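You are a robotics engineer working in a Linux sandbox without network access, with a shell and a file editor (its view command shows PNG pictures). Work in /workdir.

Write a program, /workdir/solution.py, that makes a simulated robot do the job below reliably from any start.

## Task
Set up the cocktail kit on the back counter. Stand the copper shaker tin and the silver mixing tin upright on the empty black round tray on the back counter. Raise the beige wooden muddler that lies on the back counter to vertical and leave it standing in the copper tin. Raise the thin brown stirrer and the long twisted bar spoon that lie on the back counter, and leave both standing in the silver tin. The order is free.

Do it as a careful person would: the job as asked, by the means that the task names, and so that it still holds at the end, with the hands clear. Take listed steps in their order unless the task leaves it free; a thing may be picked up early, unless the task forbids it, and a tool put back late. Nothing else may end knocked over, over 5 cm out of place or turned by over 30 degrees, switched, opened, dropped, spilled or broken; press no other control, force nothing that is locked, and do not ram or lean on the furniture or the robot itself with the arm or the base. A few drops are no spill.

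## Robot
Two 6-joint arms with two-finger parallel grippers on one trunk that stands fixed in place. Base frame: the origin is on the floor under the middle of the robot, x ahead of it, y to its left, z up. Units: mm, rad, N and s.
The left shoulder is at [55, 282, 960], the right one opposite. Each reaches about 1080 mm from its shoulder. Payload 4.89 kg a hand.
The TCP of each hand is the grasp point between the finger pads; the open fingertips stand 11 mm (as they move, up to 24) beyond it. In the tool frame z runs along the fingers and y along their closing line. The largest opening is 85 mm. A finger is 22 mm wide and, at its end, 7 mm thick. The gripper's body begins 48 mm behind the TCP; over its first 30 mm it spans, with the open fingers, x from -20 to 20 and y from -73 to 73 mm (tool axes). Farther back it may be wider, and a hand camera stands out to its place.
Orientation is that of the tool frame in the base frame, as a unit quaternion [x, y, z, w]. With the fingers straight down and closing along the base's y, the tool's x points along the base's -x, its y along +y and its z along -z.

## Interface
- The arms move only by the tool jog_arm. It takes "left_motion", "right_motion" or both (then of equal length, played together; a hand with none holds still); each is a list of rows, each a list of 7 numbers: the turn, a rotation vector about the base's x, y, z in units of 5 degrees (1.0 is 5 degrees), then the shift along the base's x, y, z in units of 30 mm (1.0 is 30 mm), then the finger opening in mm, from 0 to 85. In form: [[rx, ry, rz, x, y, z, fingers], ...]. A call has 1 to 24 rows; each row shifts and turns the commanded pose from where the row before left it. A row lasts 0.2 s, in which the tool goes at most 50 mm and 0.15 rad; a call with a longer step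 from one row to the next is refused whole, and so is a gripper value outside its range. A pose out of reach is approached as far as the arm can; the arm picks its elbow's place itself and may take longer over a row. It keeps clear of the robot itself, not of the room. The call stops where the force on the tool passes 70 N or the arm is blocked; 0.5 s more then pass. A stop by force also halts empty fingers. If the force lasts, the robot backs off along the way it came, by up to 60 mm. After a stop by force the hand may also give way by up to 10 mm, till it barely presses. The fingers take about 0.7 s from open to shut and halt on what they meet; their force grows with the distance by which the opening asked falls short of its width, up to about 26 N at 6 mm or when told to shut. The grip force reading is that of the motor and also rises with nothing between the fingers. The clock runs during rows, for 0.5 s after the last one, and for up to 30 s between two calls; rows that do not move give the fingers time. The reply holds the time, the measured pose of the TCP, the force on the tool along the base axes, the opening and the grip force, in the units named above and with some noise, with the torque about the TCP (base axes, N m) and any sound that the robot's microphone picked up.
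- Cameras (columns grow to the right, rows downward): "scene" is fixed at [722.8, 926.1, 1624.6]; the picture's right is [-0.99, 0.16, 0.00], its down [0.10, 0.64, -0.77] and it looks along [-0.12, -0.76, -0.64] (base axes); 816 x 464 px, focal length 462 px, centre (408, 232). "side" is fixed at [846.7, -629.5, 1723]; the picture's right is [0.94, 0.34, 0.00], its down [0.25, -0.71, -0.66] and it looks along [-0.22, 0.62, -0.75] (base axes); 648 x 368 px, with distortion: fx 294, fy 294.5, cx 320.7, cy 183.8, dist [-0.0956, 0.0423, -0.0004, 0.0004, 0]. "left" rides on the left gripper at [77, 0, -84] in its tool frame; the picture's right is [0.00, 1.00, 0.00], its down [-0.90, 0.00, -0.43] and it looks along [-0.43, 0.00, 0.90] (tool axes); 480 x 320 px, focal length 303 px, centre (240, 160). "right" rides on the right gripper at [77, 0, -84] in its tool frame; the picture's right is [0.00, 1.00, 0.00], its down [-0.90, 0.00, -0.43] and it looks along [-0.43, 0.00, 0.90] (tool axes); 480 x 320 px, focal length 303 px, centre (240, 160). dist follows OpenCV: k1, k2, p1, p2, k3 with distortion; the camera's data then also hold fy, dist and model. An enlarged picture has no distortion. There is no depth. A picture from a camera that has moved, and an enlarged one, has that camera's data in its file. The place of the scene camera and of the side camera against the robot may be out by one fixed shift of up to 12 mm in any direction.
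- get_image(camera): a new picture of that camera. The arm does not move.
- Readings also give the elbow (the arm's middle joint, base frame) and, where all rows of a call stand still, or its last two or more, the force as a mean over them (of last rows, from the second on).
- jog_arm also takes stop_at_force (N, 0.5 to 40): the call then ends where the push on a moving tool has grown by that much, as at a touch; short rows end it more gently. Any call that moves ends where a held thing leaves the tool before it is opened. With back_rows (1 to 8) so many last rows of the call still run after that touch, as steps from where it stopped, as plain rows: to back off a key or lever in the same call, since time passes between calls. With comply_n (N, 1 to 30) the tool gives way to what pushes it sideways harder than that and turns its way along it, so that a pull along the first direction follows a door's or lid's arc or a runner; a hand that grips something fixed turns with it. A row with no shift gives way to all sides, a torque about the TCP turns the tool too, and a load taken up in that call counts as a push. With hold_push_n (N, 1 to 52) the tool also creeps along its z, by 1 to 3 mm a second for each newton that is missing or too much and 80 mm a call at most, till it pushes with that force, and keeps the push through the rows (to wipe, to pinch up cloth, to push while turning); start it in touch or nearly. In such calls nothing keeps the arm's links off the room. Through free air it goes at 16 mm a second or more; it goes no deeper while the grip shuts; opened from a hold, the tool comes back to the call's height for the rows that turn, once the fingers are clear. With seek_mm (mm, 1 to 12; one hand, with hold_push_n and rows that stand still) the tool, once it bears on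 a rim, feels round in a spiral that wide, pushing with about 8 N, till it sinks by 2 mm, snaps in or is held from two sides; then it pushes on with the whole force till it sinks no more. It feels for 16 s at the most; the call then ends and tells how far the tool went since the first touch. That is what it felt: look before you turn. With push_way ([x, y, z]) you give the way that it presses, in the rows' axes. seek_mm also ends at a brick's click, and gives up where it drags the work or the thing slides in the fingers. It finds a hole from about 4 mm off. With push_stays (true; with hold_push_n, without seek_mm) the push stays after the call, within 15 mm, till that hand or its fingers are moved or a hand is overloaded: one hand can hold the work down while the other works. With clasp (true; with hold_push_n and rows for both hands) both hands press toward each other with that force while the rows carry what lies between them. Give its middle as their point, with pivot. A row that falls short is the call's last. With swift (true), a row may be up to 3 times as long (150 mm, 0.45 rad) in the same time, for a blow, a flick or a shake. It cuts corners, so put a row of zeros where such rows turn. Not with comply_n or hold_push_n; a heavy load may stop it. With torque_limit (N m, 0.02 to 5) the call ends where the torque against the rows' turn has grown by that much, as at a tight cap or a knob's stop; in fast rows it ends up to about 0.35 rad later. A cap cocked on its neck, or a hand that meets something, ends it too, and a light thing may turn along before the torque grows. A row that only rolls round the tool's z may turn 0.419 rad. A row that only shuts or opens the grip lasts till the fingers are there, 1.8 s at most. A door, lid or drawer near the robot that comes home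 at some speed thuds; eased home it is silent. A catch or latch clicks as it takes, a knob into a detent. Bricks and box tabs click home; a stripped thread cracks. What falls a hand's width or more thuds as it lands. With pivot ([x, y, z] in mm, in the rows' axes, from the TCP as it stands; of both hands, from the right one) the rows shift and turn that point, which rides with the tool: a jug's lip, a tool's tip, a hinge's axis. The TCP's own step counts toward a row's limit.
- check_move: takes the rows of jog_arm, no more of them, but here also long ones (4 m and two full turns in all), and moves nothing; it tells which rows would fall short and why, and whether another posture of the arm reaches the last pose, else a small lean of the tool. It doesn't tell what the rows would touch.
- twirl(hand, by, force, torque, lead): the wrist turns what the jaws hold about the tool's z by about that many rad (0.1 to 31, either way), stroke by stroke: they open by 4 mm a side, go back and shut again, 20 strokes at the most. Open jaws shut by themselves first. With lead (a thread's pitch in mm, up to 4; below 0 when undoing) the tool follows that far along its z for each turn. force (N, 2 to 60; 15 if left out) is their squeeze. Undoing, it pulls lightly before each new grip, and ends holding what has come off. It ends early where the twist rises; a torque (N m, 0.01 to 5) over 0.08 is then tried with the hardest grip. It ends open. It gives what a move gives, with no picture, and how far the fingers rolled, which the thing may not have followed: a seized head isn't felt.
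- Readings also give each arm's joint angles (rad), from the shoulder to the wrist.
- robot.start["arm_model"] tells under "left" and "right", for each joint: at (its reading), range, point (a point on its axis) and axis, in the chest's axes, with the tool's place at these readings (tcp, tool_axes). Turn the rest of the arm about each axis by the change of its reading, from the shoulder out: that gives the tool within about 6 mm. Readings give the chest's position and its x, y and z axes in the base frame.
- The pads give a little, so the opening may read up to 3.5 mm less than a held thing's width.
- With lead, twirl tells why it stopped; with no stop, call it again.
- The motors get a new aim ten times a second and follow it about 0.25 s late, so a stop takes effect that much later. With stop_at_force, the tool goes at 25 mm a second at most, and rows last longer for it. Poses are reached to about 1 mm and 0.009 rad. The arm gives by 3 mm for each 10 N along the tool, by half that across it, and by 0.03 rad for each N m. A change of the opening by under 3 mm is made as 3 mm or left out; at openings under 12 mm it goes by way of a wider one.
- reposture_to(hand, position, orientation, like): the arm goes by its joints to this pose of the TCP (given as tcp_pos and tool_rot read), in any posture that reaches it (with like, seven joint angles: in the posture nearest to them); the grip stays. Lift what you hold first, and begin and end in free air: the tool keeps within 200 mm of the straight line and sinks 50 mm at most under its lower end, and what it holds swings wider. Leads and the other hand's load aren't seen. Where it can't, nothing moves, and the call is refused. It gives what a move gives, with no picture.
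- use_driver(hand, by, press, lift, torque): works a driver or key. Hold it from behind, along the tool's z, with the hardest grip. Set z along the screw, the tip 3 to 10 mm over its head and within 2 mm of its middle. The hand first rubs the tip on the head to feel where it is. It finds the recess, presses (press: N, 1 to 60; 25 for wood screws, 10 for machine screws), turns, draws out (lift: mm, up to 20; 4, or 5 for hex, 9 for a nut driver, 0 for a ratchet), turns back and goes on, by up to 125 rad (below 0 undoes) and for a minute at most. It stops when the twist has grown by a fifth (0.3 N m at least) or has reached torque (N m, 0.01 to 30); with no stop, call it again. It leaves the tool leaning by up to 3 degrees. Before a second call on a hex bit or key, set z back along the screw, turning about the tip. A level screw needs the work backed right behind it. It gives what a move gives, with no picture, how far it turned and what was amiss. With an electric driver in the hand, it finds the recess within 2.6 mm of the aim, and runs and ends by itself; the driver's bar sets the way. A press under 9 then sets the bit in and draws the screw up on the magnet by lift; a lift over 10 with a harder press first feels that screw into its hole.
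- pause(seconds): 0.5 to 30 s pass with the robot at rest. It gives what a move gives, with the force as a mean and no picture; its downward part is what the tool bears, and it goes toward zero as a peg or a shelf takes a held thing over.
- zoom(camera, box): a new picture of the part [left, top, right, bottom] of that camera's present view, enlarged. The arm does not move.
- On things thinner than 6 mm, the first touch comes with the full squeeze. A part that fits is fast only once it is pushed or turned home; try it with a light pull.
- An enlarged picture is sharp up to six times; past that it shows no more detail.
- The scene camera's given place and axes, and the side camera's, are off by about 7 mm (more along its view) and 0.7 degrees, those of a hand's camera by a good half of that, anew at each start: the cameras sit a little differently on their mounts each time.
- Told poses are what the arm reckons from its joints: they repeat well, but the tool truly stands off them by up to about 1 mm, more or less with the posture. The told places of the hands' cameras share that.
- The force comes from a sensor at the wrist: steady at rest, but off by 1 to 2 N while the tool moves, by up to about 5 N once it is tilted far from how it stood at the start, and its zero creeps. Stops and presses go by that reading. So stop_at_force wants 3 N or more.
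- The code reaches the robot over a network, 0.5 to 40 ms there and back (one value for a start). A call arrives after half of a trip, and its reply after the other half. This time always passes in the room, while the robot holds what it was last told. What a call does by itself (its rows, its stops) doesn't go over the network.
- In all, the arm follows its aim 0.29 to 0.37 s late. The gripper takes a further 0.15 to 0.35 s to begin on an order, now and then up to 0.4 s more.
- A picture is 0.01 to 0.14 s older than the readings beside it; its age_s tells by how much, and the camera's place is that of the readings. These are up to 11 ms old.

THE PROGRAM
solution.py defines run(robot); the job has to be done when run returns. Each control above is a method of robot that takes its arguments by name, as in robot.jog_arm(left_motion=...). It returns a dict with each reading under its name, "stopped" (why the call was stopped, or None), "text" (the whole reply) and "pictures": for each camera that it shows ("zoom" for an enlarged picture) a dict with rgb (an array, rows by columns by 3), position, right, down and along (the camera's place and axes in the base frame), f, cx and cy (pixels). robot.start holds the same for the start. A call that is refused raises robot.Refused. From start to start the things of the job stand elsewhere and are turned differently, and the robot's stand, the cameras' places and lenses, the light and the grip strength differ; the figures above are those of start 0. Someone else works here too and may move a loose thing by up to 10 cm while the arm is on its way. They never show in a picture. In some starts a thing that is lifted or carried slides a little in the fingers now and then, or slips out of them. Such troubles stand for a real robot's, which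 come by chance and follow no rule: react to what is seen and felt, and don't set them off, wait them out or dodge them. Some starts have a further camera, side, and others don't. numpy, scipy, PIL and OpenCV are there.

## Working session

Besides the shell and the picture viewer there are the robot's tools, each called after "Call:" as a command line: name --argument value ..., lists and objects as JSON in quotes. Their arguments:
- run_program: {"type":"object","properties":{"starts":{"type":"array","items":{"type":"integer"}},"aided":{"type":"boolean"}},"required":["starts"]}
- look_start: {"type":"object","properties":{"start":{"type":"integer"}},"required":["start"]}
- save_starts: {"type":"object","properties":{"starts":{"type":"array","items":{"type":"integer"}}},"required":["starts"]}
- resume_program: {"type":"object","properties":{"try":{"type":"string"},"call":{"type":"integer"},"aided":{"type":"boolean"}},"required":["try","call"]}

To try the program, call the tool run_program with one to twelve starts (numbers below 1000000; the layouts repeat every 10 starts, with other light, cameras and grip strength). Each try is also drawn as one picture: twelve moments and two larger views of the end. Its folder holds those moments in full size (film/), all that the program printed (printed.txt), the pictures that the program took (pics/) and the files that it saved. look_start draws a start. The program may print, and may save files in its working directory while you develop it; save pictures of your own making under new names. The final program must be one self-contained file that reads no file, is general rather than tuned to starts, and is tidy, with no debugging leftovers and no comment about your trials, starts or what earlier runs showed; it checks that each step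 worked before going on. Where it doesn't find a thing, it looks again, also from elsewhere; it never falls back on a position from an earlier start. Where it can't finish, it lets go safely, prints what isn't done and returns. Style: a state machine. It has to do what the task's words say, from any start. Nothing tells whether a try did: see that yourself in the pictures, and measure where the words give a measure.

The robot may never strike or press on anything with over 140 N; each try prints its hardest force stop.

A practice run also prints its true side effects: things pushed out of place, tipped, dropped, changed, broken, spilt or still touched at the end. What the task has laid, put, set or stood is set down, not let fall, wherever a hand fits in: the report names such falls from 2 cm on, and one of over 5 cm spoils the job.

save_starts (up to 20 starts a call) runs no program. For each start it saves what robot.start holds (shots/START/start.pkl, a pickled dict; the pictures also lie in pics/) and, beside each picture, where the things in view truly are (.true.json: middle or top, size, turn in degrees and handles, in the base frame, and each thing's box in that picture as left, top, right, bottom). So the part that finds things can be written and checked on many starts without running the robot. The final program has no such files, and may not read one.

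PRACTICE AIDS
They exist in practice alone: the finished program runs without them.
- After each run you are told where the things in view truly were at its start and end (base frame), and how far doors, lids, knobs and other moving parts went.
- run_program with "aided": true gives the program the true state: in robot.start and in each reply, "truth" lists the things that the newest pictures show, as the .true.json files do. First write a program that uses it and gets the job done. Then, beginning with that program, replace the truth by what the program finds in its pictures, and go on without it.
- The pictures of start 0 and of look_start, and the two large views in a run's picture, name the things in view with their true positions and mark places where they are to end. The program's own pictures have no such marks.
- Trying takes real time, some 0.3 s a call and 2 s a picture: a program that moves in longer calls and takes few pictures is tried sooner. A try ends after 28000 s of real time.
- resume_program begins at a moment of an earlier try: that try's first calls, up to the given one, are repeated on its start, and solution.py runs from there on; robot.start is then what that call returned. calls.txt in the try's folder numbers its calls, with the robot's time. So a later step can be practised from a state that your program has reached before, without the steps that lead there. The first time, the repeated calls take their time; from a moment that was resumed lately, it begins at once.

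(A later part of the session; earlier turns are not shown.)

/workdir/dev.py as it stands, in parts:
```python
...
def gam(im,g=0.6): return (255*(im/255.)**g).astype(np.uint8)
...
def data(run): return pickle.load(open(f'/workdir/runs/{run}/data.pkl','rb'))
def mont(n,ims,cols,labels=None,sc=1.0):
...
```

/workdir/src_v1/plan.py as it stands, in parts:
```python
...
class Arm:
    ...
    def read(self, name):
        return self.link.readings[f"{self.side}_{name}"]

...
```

Call:
run_program --starts '[21,22,23,24,25,26,27,28,29,30,31,32]' --aided true

```text
start 21: the program ran to its end; ended at 596 s after 292 calls; force stops 0; side effects: none; picture: runs/011_start21/film.png
truly, at the start (base frame, mm): copper shaker tin middle [567.0, 70.0, 985.0], turned -124.0 degrees; medium round tray middle [636.0, -351.0, 913.0], turned 3.0 degrees; mixing tin middle [704.0, 16.0, 975.0], turned 77.0 degrees; muddler middle [581.0, 267.0, 914.0], turned -94.0 degrees; drink stirrer middle [721.0, 320.0, 902.0], turned 84.0 degrees; bar spoon middle [660.0, 250.0, 904.0], turned -90.0 degrees
truly, at the end (base frame, mm): copper shaker tin middle [587.0, -400.0, 990.0], turned -120.0 degrees; medium round tray middle [636.0, -351.0, 913.0], turned 3.0 degrees; mixing tin middle [675.0, -295.0, 980.0], turned 78.0 degrees; muddler middle [589.0, -398.0, 1011.0], turned -33.0 degrees; drink stirrer middle [684.0, -294.0, 987.0], turned 152.0 degrees; bar spoon middle [703.0, -312.0, 1041.0], turned 163.0 degrees
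CARRY: the copper tin slipped out of the fingers
APPROACH: the stirrer has been moved
CARRY: the stirrer slipped out of the fingers
CARRY: the stirrer slipped out of the fingers
CARRY: the bar spoon slipped out of the fingers
GRASP: the fingers met something before they were around the bar spoon
GRASP: the fingers did not get hold of the bar spoon
The cocktail kit is set up.

start 22: the program ran to its end; ended at 429 s after 155 calls; force stops 0; side effects: shaker tin tipped; shaker tin was dropped, not set down; picture: runs/011_start22/film.png
truly, at the start (base frame, mm): copper shaker tin middle [631.0, 52.0, 985.0], turned 164.0 degrees; medium round tray middle [693.0, -197.0, 913.0], turned 94.0 degrees; mixing tin middle [811.0, 114.0, 975.0], turned 167.0 degrees; muddler middle [597.0, 396.0, 914.0], turned 94.0 degrees; drink stirrer middle [799.0, 312.0, 902.0], turned 81.0 degrees; bar spoon middle [710.0, 300.0, 904.0], turned -90.0 degrees
truly, at the end (base frame, mm): copper shaker tin middle [-98.0, 406.0, 37.0], turned -122.0 degrees; medium round tray middle [693.0, -197.0, 913.0], turned 94.0 degrees; mixing tin middle [733.0, -148.0, 980.0], turned 151.0 degrees; muddler middle [597.0, 396.0, 914.0], turned 94.0 degrees; drink stirrer middle [743.0, -160.0, 990.0], turned 137.0 degrees; bar spoon middle [762.0, -164.0, 1040.0], turned 143.0 degrees; water glass middle [716.0, -584.0, 1053.0], turned -129.0 degrees
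CARRY: the copper tin slipped out of the fingers
CARRY: the stirrer slipped out of the fingers
Not done: copper tin, muddler.

start 23: the program ran to its end; ended at 894 s after 309 calls; force stops 0; side effects: shaker tin tipped; muddler on the floor; shaker tin was dropped, not set down; picture: runs/011_start23/film.png
truly, at the start (base frame, mm): copper shaker tin middle [598.0, 28.0, 985.0], turned -42.0 degrees; medium round tray middle [665.0, -270.0, 913.0], turned -90.0 degrees; mixing tin middle [762.0, 122.0, 975.0], turned 7.0 degrees; muddler middle [537.0, 236.0, 914.0], turned 106.0 degrees; drink stirrer middle [745.0, 360.0, 902.0], turned 116.0 degrees; bar spoon middle [643.0, 398.0, 904.0], turned -90.0 degrees
truly, at the end (base frame, mm): copper shaker tin middle [674.0, 159.0, 937.0], turned 151.0 degrees; medium round tray middle [665.0, -270.0, 913.0], turned -90.0 degrees; mixing tin middle [706.0, -217.0, 980.0], turned -19.0 degrees; muddler middle [266.0, -25.0, 12.0], turned 102.0 degrees; drink stirrer middle [716.0, -212.0, 987.0], turned 163.0 degrees; bar spoon middle [738.0, -226.0, 1040.0], turned 169.0 degrees; water glass middle [666.0, -584.0, 1053.0], turned -129.0 degrees
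CARRY: the copper tin slipped out of the fingers
APPROACH: the copper tin has been moved
APPROACH: the copper tin has been moved
APPROACH: the copper tin has been moved
APPROACH: the copper tin has been moved
APPROACH: the copper tin has been moved
APPROACH: the copper tin has been moved
APPROACH: the copper tin has been moved
Not done: copper tin, muddler.

start 24: the program ran to its end; ended at 401 s after 196 calls; force stops 0; side effects: none; picture: runs/011_start24/film.png
truly, at the start (base frame, mm): copper shaker tin middle [626.0, 28.0, 985.0], turned -64.0 degrees; medium round tray middle [680.0, -273.0, 913.0], turned -3.0 degrees; mixing tin middle [772.0, 9.0, 975.0], turned -135.0 degrees; muddler middle [585.0, 434.0, 914.0], turned 108.0 degrees; drink stirrer middle [784.0, 352.0, 902.0], turned 64.0 degrees; bar spoon middle [690.0, 209.0, 904.0], turned 9.0 degrees
truly, at the end (base frame, mm): copper shaker tin middle [632.0, -326.0, 990.0], turned -59.0 degrees; medium round tray middle [680.0, -273.0, 913.0], turned -3.0 degrees; mixing tin middle [720.0, -221.0, 980.0], turned -136.0 degrees; muddler middle [633.0, -332.0, 1012.0], turned -98.0 degrees; drink stirrer middle [737.0, -230.0, 991.0], turned 150.0 degrees; bar spoon middle [745.0, -244.0, 1041.0], turned 155.0 degrees; water glass middle [716.0, -584.0, 1053.0], turned -129.0 degrees
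CARRY: the right arm did not get to [ 612.   66. 1120.]: dropped
CARRY: the muddler slipped out of the fingers
APPROACH: the muddler is not seen where it should be
CHECK: the left arm did not get to [ 511. -258. 1132.]: None
The cocktail kit is set up.

start 25: the program ran to its end; ended at 695 s after 277 calls; force stops 0; side effects: shaker tin tipped; mixing tin tipped; mixing tin was dropped, not set down; picture: runs/011_start25/film.png
truly, at the start (base frame, mm): copper shaker tin middle [589.0, 55.0, 985.0], turned -156.0 degrees; medium round tray middle [715.0, -220.0, 913.0], turned -90.0 degrees; mixing tin middle [731.0, 114.0, 975.0], turned -37.0 degrees; muddler middle [623.0, 236.0, 913.0], turned -6.0 degrees; drink stirrer middle [778.0, 302.0, 902.0], turned 84.0 degrees; bar spoon middle [685.0, 434.0, 904.0], turned -178.0 degrees
truly, at the end (base frame, mm): copper shaker tin middle [685.0, 572.0, 937.0], turned -88.0 degrees; medium round tray middle [715.0, -220.0, 913.0], turned -90.0 degrees; mixing tin middle [718.0, -198.0, 945.0], turned -16.0 degrees; muddler middle [626.0, 290.0, 912.0], turned -1.0 degrees; drink stirrer middle [778.0, 302.0, 902.0], turned 84.0 degrees; bar spoon middle [685.0, 434.0, 904.0], turned -178.0 degrees; water glass middle [716.0, -534.0, 1053.0], turned -129.0 degrees; water glass middle [657.0, -583.0, 1053.0], turned -93.0 degrees
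CARRY: the copper tin slipped out of the fingers
APPROACH: the copper tin has been moved
APPROACH: the copper tin has been moved
CARRY: the silver tin slipped out of the fingers
APPROACH: the right arm did not get to [437. 431. 920.]: None
Left out: the right arm did not get to [438. 340. 917.]: None
APPROACH: the silver tin has been moved
APPROACH: the right arm did not get to [456. 410. 929.]: None
Left out: the right arm did not get to [450. 325. 957.]: None
APPROACH: the silver tin has been moved
APPROACH: the silver tin is not seen where it should be
APPROACH: the silver tin has been moved
APPROACH: the silver tin is not seen where it should be
Not done: copper tin, silver tin, stirrer, muddler, bar spoon.

start 26: the program ran to its end; ended at 359 s after 174 calls; force stops 0; side effects: none; picture: runs/011_start26/film.png
truly, at the start (base frame, mm): copper shaker tin middle [616.0, -8.0, 985.0], turned 100.0 degrees; medium round tray middle [715.0, -270.0, 913.0], turned -90.0 degrees; mixing tin middle [762.0, -24.0, 975.0], turned -15.0 degrees; muddler middle [603.0, 158.0, 914.0], turned -120.0 degrees; drink stirrer middle [766.0, 161.0, 902.0], turned 154.0 degrees; bar spoon middle [694.0, 460.0, 904.0], turned 80.0 degrees
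truly, at the end (base frame, mm): copper shaker tin middle [664.0, -318.0, 990.0], turned 93.0 degrees; medium round tray middle [715.0, -270.0, 913.0], turned -90.0 degrees; mixing tin middle [753.0, -214.0, 980.0], turned -15.0 degrees; muddler middle [663.0, -319.0, 1011.0], turned -51.0 degrees; drink stirrer middle [771.0, -225.0, 992.0], turned 146.0 degrees; bar spoon middle [783.0, -227.0, 1040.0], turned 148.0 degrees; water glass middle [716.0, -584.0, 1053.0], turned -129.0 degrees
APPROACH: the copper tin has been moved
CARRY: the muddler slipped out of the fingers
CARRY: the bar spoon slipped out of the fingers
The cocktail kit is set up.

start 27: the program ran to its end; ended at 477 s after 180 calls; force stops 0; side effects: shaker tin tipped; muddler on the floor; shaker tin was dropped, not set down; picture: runs/011_start27/film.png
truly, at the start (base frame, mm): copper shaker tin middle [598.0, -17.0, 985.0], turned -165.0 degrees; medium round tray middle [665.0, -270.0, 913.0], turned -90.0 degrees; mixing tin middle [753.0, 18.0, 975.0], turned -143.0 degrees; muddler middle [560.0, 244.0, 914.0], turned 73.0 degrees; drink stirrer middle [754.0, 214.0, 902.0], turned -92.0 degrees; bar spoon middle [660.0, 300.0, 904.0], turned -90.0 degrees
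truly, at the end (base frame, mm): copper shaker tin middle [390.0, 250.0, 37.0], turned 119.0 degrees; medium round tray middle [665.0, -270.0, 913.0], turned -90.0 degrees; mixing tin middle [704.0, -218.0, 980.0], turned -143.0 degrees; muddler middle [337.0, 406.0, 12.0], turned 174.0 degrees; drink stirrer middle [705.0, -229.0, 987.0], turned 145.0 degrees; bar spoon middle [733.0, -232.0, 1040.0], turned 145.0 degrees; water glass middle [666.0, -584.0, 1053.0], turned -129.0 degrees
CARRY: the copper tin slipped out of the fingers
CARRY: the bar spoon slipped out of the fingers
Not done: copper tin, muddler.

start 28: the program ran to its end; ended at 443 s after 169 calls; force stops 0; side effects: shaker tin tipped; shaker tin was dropped, not set down; picture: runs/011_start28/film.png
truly, at the start (base frame, mm): copper shaker tin middle [638.0, 62.0, 985.0], turned -21.0 degrees; medium round tray middle [715.0, -270.0, 913.0], turned -90.0 degrees; mixing tin middle [808.0, -4.0, 975.0], turned -109.0 degrees; muddler middle [629.0, 212.0, 914.0], turned 143.0 degrees; drink stirrer middle [750.0, 329.0, 902.0], turned 4.0 degrees; bar spoon middle [677.0, 507.0, 904.0], turned -136.0 degrees
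truly, at the end (base frame, mm): copper shaker tin middle [454.0, 303.0, 37.0], turned -173.0 degrees; medium round tray middle [715.0, -270.0, 913.0], turned -90.0 degrees; mixing tin middle [754.0, -219.0, 980.0], turned -136.0 degrees; muddler middle [697.0, 277.0, 913.0], turned 122.0 degrees; drink stirrer middle [754.0, -237.0, 990.0], turned 60.0 degrees; bar spoon middle [783.0, -233.0, 1040.0], turned 153.0 degrees; water glass middle [716.0, -584.0, 1053.0], turned -129.0 degrees
CARRY: the copper tin slipped out of the fingers
APPROACH: the silver tin has been moved
Not done: copper tin, muddler.

start 29: the program ran to its end; ended at 353 s after 170 calls; force stops 0; side effects: none; picture: runs/011_start29/film.png
truly, at the start (base frame, mm): copper shaker tin middle [615.0, -31.0, 985.0], turned 98.0 degrees; medium round tray middle [665.0, -270.0, 913.0], turned -90.0 degrees; mixing tin middle [747.0, 10.0, 975.0], turned -73.0 degrees; muddler middle [545.0, 355.0, 914.0], turned 69.0 degrees; drink stirrer middle [600.0, 150.0, 902.0], turned -162.0 degrees; bar spoon middle [659.0, 432.0, 904.0], turned -93.0 degrees
truly, at the end (base frame, mm): copper shaker tin middle [618.0, -319.0, 990.0], turned 101.0 degrees; medium round tray middle [665.0, -270.0, 913.0], turned -90.0 degrees; mixing tin middle [707.0, -214.0, 980.0], turned -72.0 degrees; muddler middle [629.0, -202.0, 1007.0], turned -36.0 degrees; drink stirrer middle [724.0, -212.0, 989.0], turned 153.0 degrees; bar spoon middle [735.0, -230.0, 1040.0], turned 154.0 degrees; water glass middle [666.0, -584.0, 1053.0], turned -129.0 degrees
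CARRY: the copper tin slipped out of the fingers
CARRY: the muddler slipped out of the fingers
Not done: muddler.

start 30: the program ran to its end; ended at 388 s after 196 calls; force stops 0; side effects: none; picture: runs/011_start30/film.png
truly, at the start (base frame, mm): copper shaker tin middle [686.0, 96.0, 985.0], turned -62.0 degrees; medium round tray middle [724.0, -199.0, 913.0], turned 91.0 degrees; mixing tin middle [831.0, 54.0, 975.0], turned -70.0 degrees; muddler middle [704.0, 299.0, 914.0], turned 74.0 degrees; drink stirrer middle [853.0, 281.0, 902.0], turned 70.0 degrees; bar spoon middle [624.0, 421.0, 904.0], turned -96.0 degrees
truly, at the end (base frame, mm): copper shaker tin middle [677.0, -250.0, 990.0], turned -50.0 degrees; medium round tray middle [724.0, -199.0, 913.0], turned 91.0 degrees; mixing tin middle [764.0, -146.0, 980.0], turned -66.0 degrees; muddler middle [678.0, -245.0, 1011.0], turned -33.0 degrees; drink stirrer middle [780.0, -150.0, 990.0], turned 150.0 degrees; bar spoon middle [792.0, -163.0, 1040.0], turned 158.0 degrees; water glass middle [766.0, -534.0, 1053.0], turned -129.0 degrees; water glass middle [707.0, -584.0, 1053.0], turned -93.0 degrees
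CARRY: the right arm did not get to [ 662. -213. 1120.]: dropped
CARRY: the bar spoon slipped out of the fingers
The cocktail kit is set up.

start 31: the program ran to its end; ended at 453 s after 199 calls; force stops 0; side effects: mixing tin tipped; mixing tin was dropped, not set down; picture: runs/011_start31/film.png
truly, at the start (base frame, mm): copper shaker tin middle [567.0, 70.0, 985.0], turned -124.0 degrees; medium round tray middle [636.0, -351.0, 913.0], turned 3.0 degrees; mixing tin middle [704.0, 16.0, 975.0], turned 77.0 degrees; muddler middle [581.0, 267.0, 914.0], turned -94.0 degrees; drink stirrer middle [721.0, 320.0, 902.0], turned 84.0 degrees; bar spoon middle [660.0, 250.0, 904.0], turned -90.0 degrees; wine glass middle [866.0, 305.0, 1430.0], turned -37.0 degrees; wine glass middle [865.0, 391.0, 1430.0], turned -40.0 degrees; wine glass middle [866.0, 218.0, 1430.0], turned -119.0 degrees
truly, at the end (base frame, mm): copper shaker tin middle [592.0, -402.0, 990.0], turned -124.0 degrees; medium round tray middle [636.0, -351.0, 913.0], turned 3.0 degrees; mixing tin middle [702.0, 133.0, 940.0], turned -23.0 degrees; muddler middle [593.0, -399.0, 1011.0], turned -33.0 degrees; drink stirrer middle [721.0, 320.0, 902.0], turned 84.0 degrees; bar spoon middle [662.0, 250.0, 904.0], turned -91.0 degrees
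APPROACH: the copper tin has been moved
CARRY: the copper tin slipped out of the fingers
CARRY: the silver tin slipped out of the fingers
APPROACH: the right arm did not get to [385.  40. 931.]: None
Left out: the right arm did not get to [300.  30. 922.]: None
APPROACH: the right arm did not get to [386.  44. 931.]: None
Left out: the right arm did not get to [301.  35. 922.]: None
APPROACH: the right arm did not get to [385.  42. 931.]: None
Left out: the right arm did not get to [301.  33. 923.]: None
APPROACH: the silver tin is not seen where it should be
Left out: the right arm did not get to [ 337. -130.  941.]: None
APPROACH: the right arm did not get to [385.  42. 931.]: None
Left out: the right arm did not get to [301.  33. 923.]: None
APPROACH: the right arm did not get to [386.  40. 931.]: None
Left out: the right arm did not get to [302.  30. 922.]: None
APPROACH: the right arm did not get to [385.  38. 932.]: None
Left out: the right arm did not get to [300.  28. 922.]: None
Not done: silver tin, stirrer, bar spoon.

start 32: the program ran to its end; ended at 762 s after 375 calls; force stops 0; side effects: none; picture: runs/011_start32/film.png
truly, at the start (base frame, mm): copper shaker tin middle [631.0, 52.0, 985.0], turned 164.0 degrees; medium round tray middle [693.0, -197.0, 913.0], turned 94.0 degrees; mixing tin middle [811.0, 114.0, 975.0], turned 167.0 degrees; muddler middle [597.0, 396.0, 914.0], turned 94.0 degrees; drink stirrer middle [799.0, 312.0, 902.0], turned 81.0 degrees; bar spoon middle [710.0, 300.0, 904.0], turned -90.0 degrees
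truly, at the end (base frame, mm): copper shaker tin middle [647.0, -246.0, 990.0], turned 167.0 degrees; medium round tray middle [693.0, -197.0, 913.0], turned 94.0 degrees; mixing tin middle [745.0, -210.0, 980.0], turned 129.0 degrees; muddler middle [652.0, -242.0, 1012.0], turned 120.0 degrees; drink stirrer middle [660.0, 112.0, 902.0], turned 106.0 degrees; bar spoon middle [761.0, -238.0, 1040.0], turned 118.0 degrees; water glass middle [716.0, -584.0, 1053.0], turned -129.0 degrees
CARRY: the silver tin slipped out of the fingers
CARRY: the stirrer slipped out of the fingers
Left out: the left arm did not get to [ 710.   93. 1359.]: stopped in row 1 (left hand): the held thing left the tool; the commanded pose is now the measured one
CARRY: the stirrer slipped out of the fingers
CARRY: there is no room to raise the stirrer
CARRY: there is no room to raise the stirrer
CARRY: there is no room to raise the stirrer
CARRY: there is no room to raise the stirrer
CARRY: there is no room to raise the stirrer
CARRY: the muddler slipped out of the fingers
CARRY: there is no room to raise the bar spoon
Not done: stirrer.
```

```bash
cd /workdir; for s in 21 22 23 24 25 27 28 29 30 31 32; do echo "#### $s"; awk '/INJECT drop (copper|silver)/{print prev; print; c=1; next} c&&/find_(standing|fallen)_tin/{print; if(++n>=3){c=0;n=0}} {prev=$0}' runs/011_start$s/log.txt | cut -c1-110; done; grep -A25 "INJECT drop stirrer" runs/011_start32/log.txt | cut -c1-150
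```

```text
#### 21
  33.1 r 18  [602.2, -298.1, 1124.3] F [0.9, -1.3, -1.7] gap 5.9   
INJECT drop copper tin
      find_standing_tin 0.64/1.0 cop [627, -327, 905]->[627, -327, 1074] 1.4s
      find_standing_tin 0.58/1.0 sil [701, 16, 900]->[701, 16, 1049] 0.7s
      find_standing_tin 0.61/1.0 cop [628, -327, 905]->[628, -327, 1074] 0.1s
#### 22
  30.5 r 2  [622.3, 68.1, 1114.3] F [0.4, 0.2, -2.1] gap 7.2   
INJECT drop copper tin
      find_standing_tin 0.00/1.0 None 1.6s
      find_fallen_tin 0.00/1.0 None 9.3s
      find_standing_tin 0.47/1.0 sil [809, 114, 900]->[809, 114, 1049] 0.4s
#### 23
  28.2 r 1  [584.2, 58.8, 1121.0] F [-0.1, -0.9, -2.4] gap 7.3   
INJECT drop copper tin
      find_standing_tin 0.18/1.0 cop [744, 122, 900]->[744, 122, 1069] 1.0s
      find_fallen_tin 0.56/1.0 cop [688, 72, 930]->[724, 236, 945] 11.7s
      find_standing_tin 0.49/1.0 sil [773, 119, 900]->[773, 119, 1049] 0.4s
#### 24
  26.5 r 4  [612.2, 66.1, 1089.4] F [0.3, 0.3, -2.9] gap 7.2   
INJECT drop copper tin
      find_standing_tin 0.68/1.0 cop [638, 22, 900]->[638, 22, 1069] 0.5s
      find_standing_tin 0.50/1.0 sil [770, 8, 900]->[770, 8, 1049] 0.4s
      find_standing_tin 0.58/1.0 cop [639, 22, 900]->[639, 22, 1069] 0.1s
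#### 25
  29.9 r 2  [580.4, 70.7, 1120.5] F [-1.1, 1.6, -2.8] gap 7.2   
INJECT drop copper tin
      find_standing_tin 0.00/1.0 None 0.5s
      find_fallen_tin 0.33/1.0 cop [548, 120, 965]->[574, 286, 956] 8.1s
      find_standing_tin 0.58/1.0 sil [728, 116, 900]->[728, 116, 1049] 0.5s
  373.0 r 10  [719.9, -62.7, 1102.4] F [-1.0, -0.5, -2.8] gap 6.0   
INJECT drop silver tin
      find_standing_tin 0.22/1.0 cop [597, 558, 900]->[597, 558, 1069] 0.4s
      find_fallen_tin 0.56/1.0 cop [764, 574, 932]->[595, 568, 944] 5.9s
      find_standing_tin 0.21/1.0 sil [548, 300, 900]->[548, 300, 1049] 0.4s
#### 27
      find_held_tin 0.50/1.0 cop [598, -16, 961]->[599, -16, 1130] 0.4s
INJECT drop copper tin
      find_standing_tin 0.00/1.0 None 1.1s
      find_fallen_tin 0.00/1.0 None 14.3s
      find_standing_tin 0.47/1.0 sil [752, 18, 900]->[752, 18, 1049] 0.5s
#### 28
  28.9 r 1  [625.9, 92.6, 1120.0] F [-0.1, -0.4, -3.0] gap 7.2   
INJECT drop copper tin
      find_standing_tin 0.00/1.0 None 0.6s
      find_fallen_tin 0.00/1.0 None 13.9s
      find_standing_tin 0.50/1.0 sil [808, -6, 900]->[808, -6, 1049] 0.9s
#### 29
  31.7 r 13  [604.9, -273.7, 1121.0] F [0.3, 1.9, -2.9] gap 7.3   
INJECT drop copper tin
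      find_standing_tin 0.65/1.0 cop [622, -302, 905]->[622, -302, 1074] 0.5s
      find_standing_tin 0.51/1.0 sil [750, 11, 900]->[750, 11, 1049] 0.5s
      find_standing_tin 0.58/1.0 cop [620, -302, 905]->[620, -302, 1074] 0.2s
#### 30
  31.5 r 7  [693.8, -6.0, 1105.2] F [0.6, 1.2, -2.4] gap 6.7   
INJECT drop copper tin
      find_standing_tin 0.67/1.0 cop [709, 19, 900]->[709, 19, 1069] 0.5s
      find_standing_tin 0.52/1.0 sil [828, 54, 900]->[828, 54, 1049] 0.4s
      find_standing_tin 0.49/1.0 cop [709, 19, 900]->[709, 19, 1069] 0.1s
#### 31
  51.4 r 6  [580.4, 52.9, 1106.5] F [0.3, 0.0, -2.4] gap 7.2   
INJECT drop copper tin
      find_standing_tin 0.66/1.0 cop [582, 25, 900]->[582, 25, 1069] 0.5s
      find_standing_tin 0.46/1.0 sil [703, 17, 900]->[703, 17, 1049] 0.4s
      find_standing_tin 0.52/1.0 cop [582, 25, 900]->[582, 25, 1069] 0.2s
  113.8 r 2  [687.6, 31.2, 1100.4] F [-0.1, -0.8, -2.0] gap 6.3   
INJECT drop silver tin
      find_standing_tin 0.59/1.0 cop [593, -403, 905]->[593, -403, 1074] 0.5s
      find_standing_tin 0.22/1.0 sil [508, -374, 905]->[508, -374, 1054] 0.4s
      find_fallen_tin 0.40/1.0 sil [607, 91, 985]->[461, 88, 956] 6.8s
#### 32
  58.4 r 7  [749.7, 9.7, 1100.7] F [-1.2, -0.5, -1.4] gap 6.5   
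INJECT drop silver tin
      find_standing_tin 0.68/1.0 cop [647, -245, 905]->[647, -245, 1074] 1.0s
      find_standing_tin 0.20/1.0 sil [580, -275, 905]->[580, -275, 1054] 0.8s
      find_fallen_tin 0.53/1.0 sil [753, 0, 937]->[770, 148, 947] 6.5s
```

```bash
cd /workdir; grep "find_fallen_tin\|FAILED\|== APP" runs/011_start23/log.txt | cut -c1-110 | head -40; echo; grep "find_fallen_tin\|FAILED\|== APP" runs/011_start25/log.txt | cut -c1-110 | head -60
```

```text
== APPROACH ('PlaceTin', 'copper tin', 'right')
FAILED the copper tin slipped out of the fingers
      find_fallen_tin 0.56/1.0 cop [688, 72, 930]->[724, 236, 945] 11.7s
      find_fallen_tin 0.56/1.0 cop [686, 72, 930]->[723, 236, 944] 12.6s
      find_fallen_tin 0.57/1.0 cop [687, 71, 930]->[723, 236, 944] 32.4s
== APPROACH ('PlaceTin', 'silver tin', 'right')
== APPROACH ('LayAside', 'copper tin', 'left')
      find_fallen_tin 0.44/1.0 cop [665, 75, 930]->[686, 242, 945] 0.3s
      find_fallen_tin 0.64/1.0 cop [650, 89, 1052]->[680, 214, 943] 0.4s
      find_fallen_tin 0.59/1.0 cop [663, 74, 931]->[684, 241, 949] 0.9s
      find_fallen_tin 0.62/1.0 cop [635, 60, 1040]->[652, 190, 934] 1.6s
FAILED the copper tin has been moved
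      find_fallen_tin 0.58/1.0 cop [664, 76, 930]->[686, 243, 945] 6.3s
      find_fallen_tin 0.60/1.0 cop [662, 76, 930]->[686, 243, 945] 14.0s
      find_fallen_tin 0.61/1.0 cop [663, 76, 930]->[685, 243, 945] 16.0s
== APPROACH ('LayAside', 'copper tin', 'left')
      find_fallen_tin 0.62/1.0 cop [647, 82, 1057]->[677, 205, 945] 0.5s
      find_fallen_tin 0.57/1.0 cop [663, 74, 930]->[683, 241, 950] 0.3s
      find_fallen_tin 0.69/1.0 cop [649, 93, 1056]->[679, 217, 945] 0.5s
      find_fallen_tin 0.56/1.0 cop [663, 75, 930]->[684, 242, 948] 0.3s
FAILED the copper tin has been moved
      find_fallen_tin 0.00/1.0 None 8.4s
      find_fallen_tin 0.57/1.0 cop [661, 76, 930]->[685, 243, 945] 9.5s
      find_fallen_tin 0.59/1.0 cop [662, 76, 930]->[685, 243, 945] 12.5s
== APPROACH ('LayAside', 'copper tin', 'left')
      find_fallen_tin 0.68/1.0 cop [645, 86, 1058]->[677, 206, 944] 0.4s
      find_fallen_tin 0.59/1.0 cop [663, 75, 931]->[684, 242, 949] 0.4s
      find_fallen_tin 0.66/1.0 cop [648, 93, 1056]->[679, 217, 945] 0.4s
      find_fallen_tin 0.56/1.0 cop [663, 75, 931]->[684, 242, 948] 0.3s
FAILED the copper tin has been moved
      find_fallen_tin 0.57/1.0 cop [665, 77, 930]->[685, 244, 946] 6.5s
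      find_fallen_tin 0.54/1.0 cop [662, 76, 930]->[685, 243, 944] 9.7s
      find_fallen_tin 0.56/1.0 cop [664, 76, 930]->[684, 243, 944] 12.6s
== APPROACH ('LayAside', 'copper tin', 'left')
      find_fallen_tin 0.67/1.0 cop [650, 98, 1052]->[682, 222, 940] 0.7s
      find_fallen_tin 0.58/1.0 cop [664, 75, 930]->[683, 242, 949] 0.6s
      find_fallen_tin 0.67/1.0 cop [652, 102, 1046]->[682, 224, 933] 0.4s
      find_fallen_tin 0.57/1.0 cop [664, 75, 931]->[683, 242, 947] 0.3s
FAILED the copper tin has been moved
      find_fallen_tin 0.57/1.0 cop [664, 76, 930]->[686, 243, 944] 6.4s

== APPROACH ('PlaceTin', 'copper tin', 'right')
FAILED the copper tin slipped out of the fingers
      find_fallen_tin 0.33/1.0 cop [548, 120, 965]->[574, 286, 956] 8.1s
      find_fallen_tin 0.35/1.0 cop [560, 124, 950]->[576, 292, 952] 10.5s
      find_fallen_tin 0.40/1.0 cop [568, 132, 929]->[560, 293, 981] 36.0s
== APPROACH ('LayAside', 'copper tin', 'left')
      find_fallen_tin 0.53/1.0 cop [551, 160, 1057]->[563, 287, 945] 0.4s
      find_fallen_tin 0.39/1.0 cop [575, 125, 964]->[597, 293, 956] 0.3s
      find_fallen_tin 0.44/1.0 cop [596, 128, 930]->[592, 293, 965] 0.3s
      find_fallen_tin 0.56/1.0 cop [567, 110, 1046]->[555, 240, 938] 0.5s
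FAILED the copper tin has been moved
      find_fallen_tin 0.36/1.0 cop [547, 120, 970]->[575, 286, 956] 8.4s
      find_fallen_tin 0.36/1.0 cop [561, 122, 953]->[575, 291, 956] 17.0s
      find_fallen_tin 0.39/1.0 cop [547, 119, 971]->[574, 285, 956] 31.1s
== APPROACH ('LayAside', 'copper tin', 'left')
      find_fallen_tin 0.36/1.0 cop [575, 127, 967]->[586, 295, 948] 0.3s
      find_fallen_tin 0.34/1.0 cop [582, 152, 952]->[599, 320, 944] 0.7s
      find_fallen_tin 0.35/1.0 cop [585, 145, 956]->[597, 313, 950] 0.4s
      find_fallen_tin 0.51/1.0 cop [555, 135, 1052]->[562, 262, 940] 1.0s
FAILED the copper tin has been moved
      find_fallen_tin 0.38/1.0 cop [567, 130, 930]->[576, 297, 955] 7.4s
== APPROACH ('LayAside', 'copper tin', 'left')
      find_fallen_tin 0.40/1.0 cop [588, 126, 930]->[592, 294, 953] 0.3s
      find_fallen_tin 0.39/1.0 cop [586, 126, 930]->[594, 293, 956] 0.3s
      find_fallen_tin 0.33/1.0 cop [586, 124, 930]->[598, 292, 944] 0.6s
      find_fallen_tin 0.43/1.0 cop [738, 541, 930]->[569, 543, 948] 0.2s
== APPROACH ('LayAside', 'copper tin', 'left')
      find_fallen_tin 0.44/1.0 cop [738, 541, 930]->[569, 543, 944] 0.4s
      find_fallen_tin 0.34/1.0 cop [737, 542, 930]->[569, 542, 944] 0.6s
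      find_fallen_tin 0.44/1.0 cop [770, 542, 930]->[602, 543, 944] 0.3s
== APPROACH ('LayAside', 'copper tin', 'left')
      find_fallen_tin 0.44/1.0 cop [770, 542, 930]->[602, 543, 944] 0.3s
      find_fallen_tin 0.31/1.0 cop [770, 543, 930]->[601, 541, 944] 0.3s
      find_fallen_tin 0.44/1.0 cop [770, 573, 930]->[602, 571, 944] 0.3s
== APPROACH ('LayAside', 'copper tin', 'left')
      find_fallen_tin 0.44/1.0 cop [770, 573, 930]->[602, 571, 944] 0.5s
      find_fallen_tin 0.31/1.0 cop [770, 573, 930]->[602, 570, 944] 0.4s
      find_fallen_tin 0.45/1.0 cop [770, 573, 930]->[602, 571, 944] 0.5s
== APPROACH ('LayAside', 'copper tin', 'left')
      find_fallen_tin 0.46/1.0 cop [770, 573, 930]->[602, 571, 944] 0.2s
      find_fallen_tin 0.32/1.0 cop [770, 572, 930]->[602, 570, 944] 0.3s
      find_fallen_tin 0.44/1.0 cop [770, 573, 930]->[602, 570, 944] 0.3s
== APPROACH ('PlaceTin', 'silver tin', 'right')
FAILED the silver tin slipped out of the fingers
      find_fallen_tin 0.56/1.0 cop [764, 574, 932]->[595, 568, 944] 5.9s
      find_fallen_tin 0.41/1.0 sil [658, 480, 974]->[512, 479, 944] 5.9s
== APPROACH ('PlaceTin', 'silver tin', 'right')
FAILED the right arm did not get to [437. 431. 920.]: None
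      find_fallen_tin 0.55/1.0 cop [764, 573, 932]->[595, 569, 944] 5.9s
      find_fallen_tin 0.51/1.0 sil [734, -125, 934]->[697, -269, 948] 5.9s
== APPROACH ('LayAside', 'silver tin', 'left')
      find_fallen_tin 0.51/1.0 sil [733, -130, 938]->[699, -275, 948] 0.4s
      find_fallen_tin 0.63/1.0 sil [708, -132, 995]->[688, -274, 955] 0.3s
FAILED the silver tin has been moved
      find_fallen_tin 0.57/1.0 cop [764, 573, 932]->[595, 570, 944] 6.1s
      find_fallen_tin 0.44/1.0 sil [670, 481, 991]->[526, 466, 954] 5.6s
== APPROACH ('PlaceTin', 'silver tin', 'right')
FAILED the right arm did not get to [456. 410. 929.]: None
      find_fallen_tin 0.59/1.0 cop [764, 572, 933]->[596, 570, 944] 5.5s
      find_fallen_tin 0.50/1.0 sil [734, -126, 934]->[698, -270, 948] 5.6s
```

```bash
cd /workdir; grep -v "find_lying\|find_stick_in_tin\|find_standing\|pic " runs/011_start32/log.txt | awk '/APPROACH \(.StandStick., .stir/{f=1} f' | grep -v "^  [0-9.]* [lr] .*gap 8[45]" | cut -c1-130 | head -90; echo; grep -B12 -A3 "FAILED the left arm did not" runs/011_start24/log.txt | cut -c1-140
```

```text
== APPROACH ('StandStick', 'stirrer', 'left')
      find_again sti [811, 399, 902]->[785, 230, 902]
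  127.7 l 5  [786.7, 241.5, 963.3] F [0.1, -0.3, 0.1] gap 25.9   
      find_again sti [811, 399, 902]->[785, 230, 902]
== GRASP ('StandStick', 'stirrer', 'left')
  129.7 l 5 feel [786.8, 241.3, 931.1] F [-0.2, -0.2, 0.5] gap 25.9   
  132.2 l 9 feel [786.9, 241.5, 923.9] F [0.1, 0.0, 0.7] gap 25.9 stopped in row 9 (left hand): the force on the tool changed by a
  133.6 l 3  [786.9, 241.5, 924.3] F [0.6, -0.3, 1.4] gap 18.0   
  135.1 l 3  [786.9, 241.5, 924.3] F [0.0, 0.0, 0.6] gap 13.9   
  136.7 l 3  [787.2, 241.4, 924.3] F [1.2, -0.3, 2.8] gap 10.3   
  138.8 l 3  [786.7, 241.5, 924.3] F [0.4, -0.1, 0.6] gap 6.5   
  140.4 l 3  [786.7, 241.5, 924.3] F [0.3, 0.0, 0.5] gap 4.0   
== CARRY ('StandStick', 'stirrer', 'left')
  142.1 l 5  [786.4, 241.4, 969.1] F [0.0, -0.3, 0.1] gap 4.0   
  146.4 l 18  [709.2, 92.7, 1110.2] F [-1.4, 0.2, 3.8] gap 4.0   
  148.7 l 8  [710.3, 92.7, 1269.4] F [-1.3, 0.2, 3.6] gap 0.0   
FAILED the stirrer slipped out of the fingers
== RECOVER ('StandStick', 'stirrer', 'left')
  149.2 l 9  [710.3, 92.7, 1270.3] F [-1.1, 0.2, 3.5] gap 0.0 stopped in row 1 (left hand): the held thing left the tool; the comm
== SURVEY None
      find_tray [ 690.75 -195.5 ]
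      find_stick_on_counter 0.79/1.0 mud [591, 497, 912]->[604, 293, 912] 1.6s
      find_stick_on_counter 0.74/1.0 bar [713, 155, 903]->[710, 445, 903] 2.0s
      find_stick_on_counter 0.69/1.0 sti [727, 83, 902]->[874, -3, 902] 0.8s
== CHOOSE None
== APPROACH ('LayAside', 'stirrer', 'left')
      find_again sti [729, 82, 902]->[877, -4, 902]
  175.3 l 2  [794.6, 44.3, 964.5] F [0.1, -0.3, 0.5] gap 25.9   
      find_again sti [729, 82, 902]->[877, -4, 902]
== GRASP ('LayAside', 'stirrer', 'left')
  177.3 l 5 feel [794.0, 43.4, 931.1] F [0.2, -0.2, 0.2] gap 25.9   
  179.7 l 9 feel [794.4, 44.6, 923.9] F [-0.1, 0.4, 1.4] gap 25.9 stopped in row 9 (left hand): the force on the tool changed by a
  181.4 l 3  [794.4, 44.5, 924.3] F [0.0, 0.0, 1.6] gap 18.0   
  183.0 l 3  [794.6, 44.9, 924.4] F [0.9, 1.3, 3.1] gap 13.9   
  184.5 l 3  [793.8, 43.8, 924.2] F [-0.3, 0.4, 0.4] gap 10.0   
  185.7 l 3  [793.7, 43.6, 924.1] F [-0.8, -0.6, 2.6] gap 5.5   
  187.4 l 3  [794.2, 44.8, 924.3] F [-0.1, 0.3, 0.1] gap 4.0   
== CARRY ('LayAside', 'stirrer', 'left')
  188.3 l 1  [794.3, 44.7, 926.7] F [0.0, -0.1, 0.0] gap 4.0   
  189.5 l 3  [776.6, 53.9, 926.8] F [0.2, -0.1, 0.4] gap 4.0   
  191.2 l 5  [776.8, 54.1, 972.0] F [0.0, -0.4, 0.0] gap 4.0   
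  193.3 l 13  [743.8, 68.6, 971.2] F [0.3, -0.2, 0.5] gap 0.0 stopped in row 8 (left hand): the held thing left the tool; the comm
FAILED the stirrer slipped out of the fingers
== RECOVER ('LayAside', 'stirrer', 'left')
  195.8 l 9  [743.5, 68.7, 1061.7] F [-0.1, 0.1, 0.0] gap 0.0   
== SURVEY None
      find_tray [ 690.75 -195.  ]
      find_stick_on_counter 0.80/1.0 mud [591, 498, 912]->[604, 293, 912] 0.7s
      find_stick_on_counter 0.73/1.0 bar [714, 154, 903]->[710, 444, 903] 0.9s
      find_stick_on_counter 0.71/1.0 sti [679, 72, 902]->[849, 54, 902] 0.7s
== CHOOSE None
== APPROACH ('LayAside', 'stirrer', 'left')
      find_again sti [683, 71, 902]->[853, 54, 902]
  218.6 l 5  [757.4, 64.0, 963.7] F [-0.4, 0.0, 0.4] gap 25.9   
      find_again sti [682, 71, 902]->[852, 54, 902]
== GRASP ('LayAside', 'stirrer', 'left')
  220.6 l 5 feel [757.3, 63.7, 930.7] F [-0.3, 0.2, 0.6] gap 25.9   
  223.1 l 9 feel [757.7, 63.7, 923.8] F [0.4, -0.3, 1.1] gap 25.9 stopped in row 9 (left hand): the force on the tool changed by a
  224.8 l 3  [757.6, 63.6, 924.2] F [0.2, -0.7, 1.5] gap 17.6   
  226.2 l 3  [757.6, 63.6, 924.3] F [0.2, -0.2, 0.9] gap 13.7   
  228.3 l 3  [757.5, 63.7, 924.3] F [0.2, -0.2, 0.9] gap 10.0   
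  230.8 l 3  [757.3, 63.8, 924.2] F [0.4, -0.2, 1.4] gap 5.5   
  232.4 l 3  [758.2, 63.4, 924.2] F [0.1, -0.2, 0.4] gap 4.0   
== CARRY ('LayAside', 'stirrer', 'left')
  234.1 l 5  [757.6, 63.6, 968.5] F [0.2, 0.0, -0.2] gap 4.0   
  239.1 l 21  [660.8, 105.2, 968.4] F [0.0, -0.5, 0.4] gap 4.0   
== SET_DOWN ('LayAside', 'stirrer', 'left')
  241.1 l 5 feel [660.5, 105.4, 934.7] F [0.0, 0.1, 0.6] gap 4.0   
  243.8 l 16 feel [661.2, 105.0, 925.4] F [0.2, 0.0, 0.9] gap 4.0 stopped in row 11 (left hand): the force on the tool changed by 
  245.6 l 3  [661.2, 104.9, 925.4] F [0.1, -0.2, 0.4] gap 25.9   
== CHECK ('LayAside', 'stirrer', 'left')
  248.1 l 9  [660.5, 105.0, 1015.5] F [0.1, -0.1, 0.0] gap 25.9   
      find_again sti [671, 31, 903]->[650, 200, 903]
== CHOOSE None
== APPROACH ('StandStick', 'stirrer', 'left')
      find_again sti [672, 28, 903]->[650, 197, 903]
  255.6 l 2  [651.1, 185.5, 965.1] F [0.2, 0.1, 0.2] gap 26.4   
      find_again sti [672, 28, 903]->[650, 197, 903]
== GRASP ('StandStick', 'stirrer', 'left')
  257.7 l 5 feel [651.4, 185.1, 931.5] F [-0.1, -0.4, 0.5] gap 26.4   
  260.2 l 9 feel [651.2, 185.2, 923.9] F [0.1, -0.1, 1.0] gap 26.4 stopped in row 9 (left hand): the force on the tool changed by 
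  261.8 l 3  [651.3, 185.2, 924.2] F [0.5, 0.2, 1.7] gap 18.4   
  263.3 l 3  [651.3, 185.2, 924.3] F [0.0, -0.1, 1.0] gap 14.4   
  264.9 l 3  [651.2, 185.2, 924.3] F [0.1, 0.0, 0.9] gap 10.3   
  267.0 l 3  [651.6, 185.7, 924.2] F [-0.1, 0.2, 0.2] gap 6.5   
  268.7 l 3  [651.6, 185.7, 924.2] F [-0.2, 0.0, 0.4] gap 4.0   
== CARRY ('StandStick', 'stirrer', 'left')
  270.3 l 5  [651.5, 185.5, 968.9] F [-0.1, -0.3, 0.2] gap 4.0   
FAILED there is no room to raise the stirrer
== RECOVER ('StandStick', 'stirrer', 'left')

  pic 41 right
      find_standing_tin 0.57/1.0 cop [634, -326, 905]->[634, -326, 1074] 0.1s
      find_again cop [634, -326, 905]->[634, -326, 1074]
      find_held_stick 0.51/1.0 mud [632, -325, 1132]->[636, -328, 1337] 0.2s
== SET_DOWN ('StandStick', 'muddler', 'left')
  274.9 l 1  [625.3, -321.5, 1319.9] F [-3.6, -2.3, -0.4] gap 27.2   
  279.6 l 13 feel [625.0, -320.5, 1219.1] F [-3.8, -2.7, -0.5] gap 27.2   
  284.0 l 12 feel [625.3, -320.6, 1125.1] F [-3.6, -2.6, 0.1] gap 27.2   
  288.4 l 19 feel [624.0, -319.4, 1113.9] F [-4.0, -3.0, -0.4] gap 27.2   
  290.1 l 3  [623.5, -319.3, 1112.7] F [-3.4, -2.3, 0.4] gap 49.7   
== CHECK ('StandStick', 'muddler', 'left')
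  293.0 l 11  [512.4, -259.5, 1122.7] F [-4.3, -3.2, -0.8] gap 49.7   
FAILED the left arm did not get to [ 511. -258. 1132.]: None
== RECOVER ('StandStick', 'muddler', 'left')
  295.4 l 9  [434.7, -217.2, 1135.4] F [-3.8, -2.8, 0.5] gap 49.7   
== SURVEY None
```

```bash
cd /workdir; python3 - <<'E'
from ev import *
def first(run,name,k=0):
    L=open(f'runs/{run}/log.txt').read().split('INJECT drop '+name)[1]
    import re; return [int(x) for x in re.findall(r'pic (\d+)',L)[:4]]
ims=[];lab=[]
for run,n in (('011_start23','copper'),('011_start25','copper'),('011_start25','silver'),('011_start31','silver'),('011_start32','silver')):
    D=data(run); idx=first(run,n); print(run,n,idx)
    for i in idx[1:]:
        ims.append(gam(D[i]['pic']['rgb'])); lab.append(f'{run[-2:]} {i}')
mont('a',ims,3,lab,0.8)
E
```

```text
011_start23 copper [9, 10, 11, 12]
011_start25 copper [9, 10, 11, 12]
011_start25 silver [56, 57, 58, 59]
011_start31 silver [27, 28, 29, 30]
011_start32 silver [14, 15, 16, 17]
```

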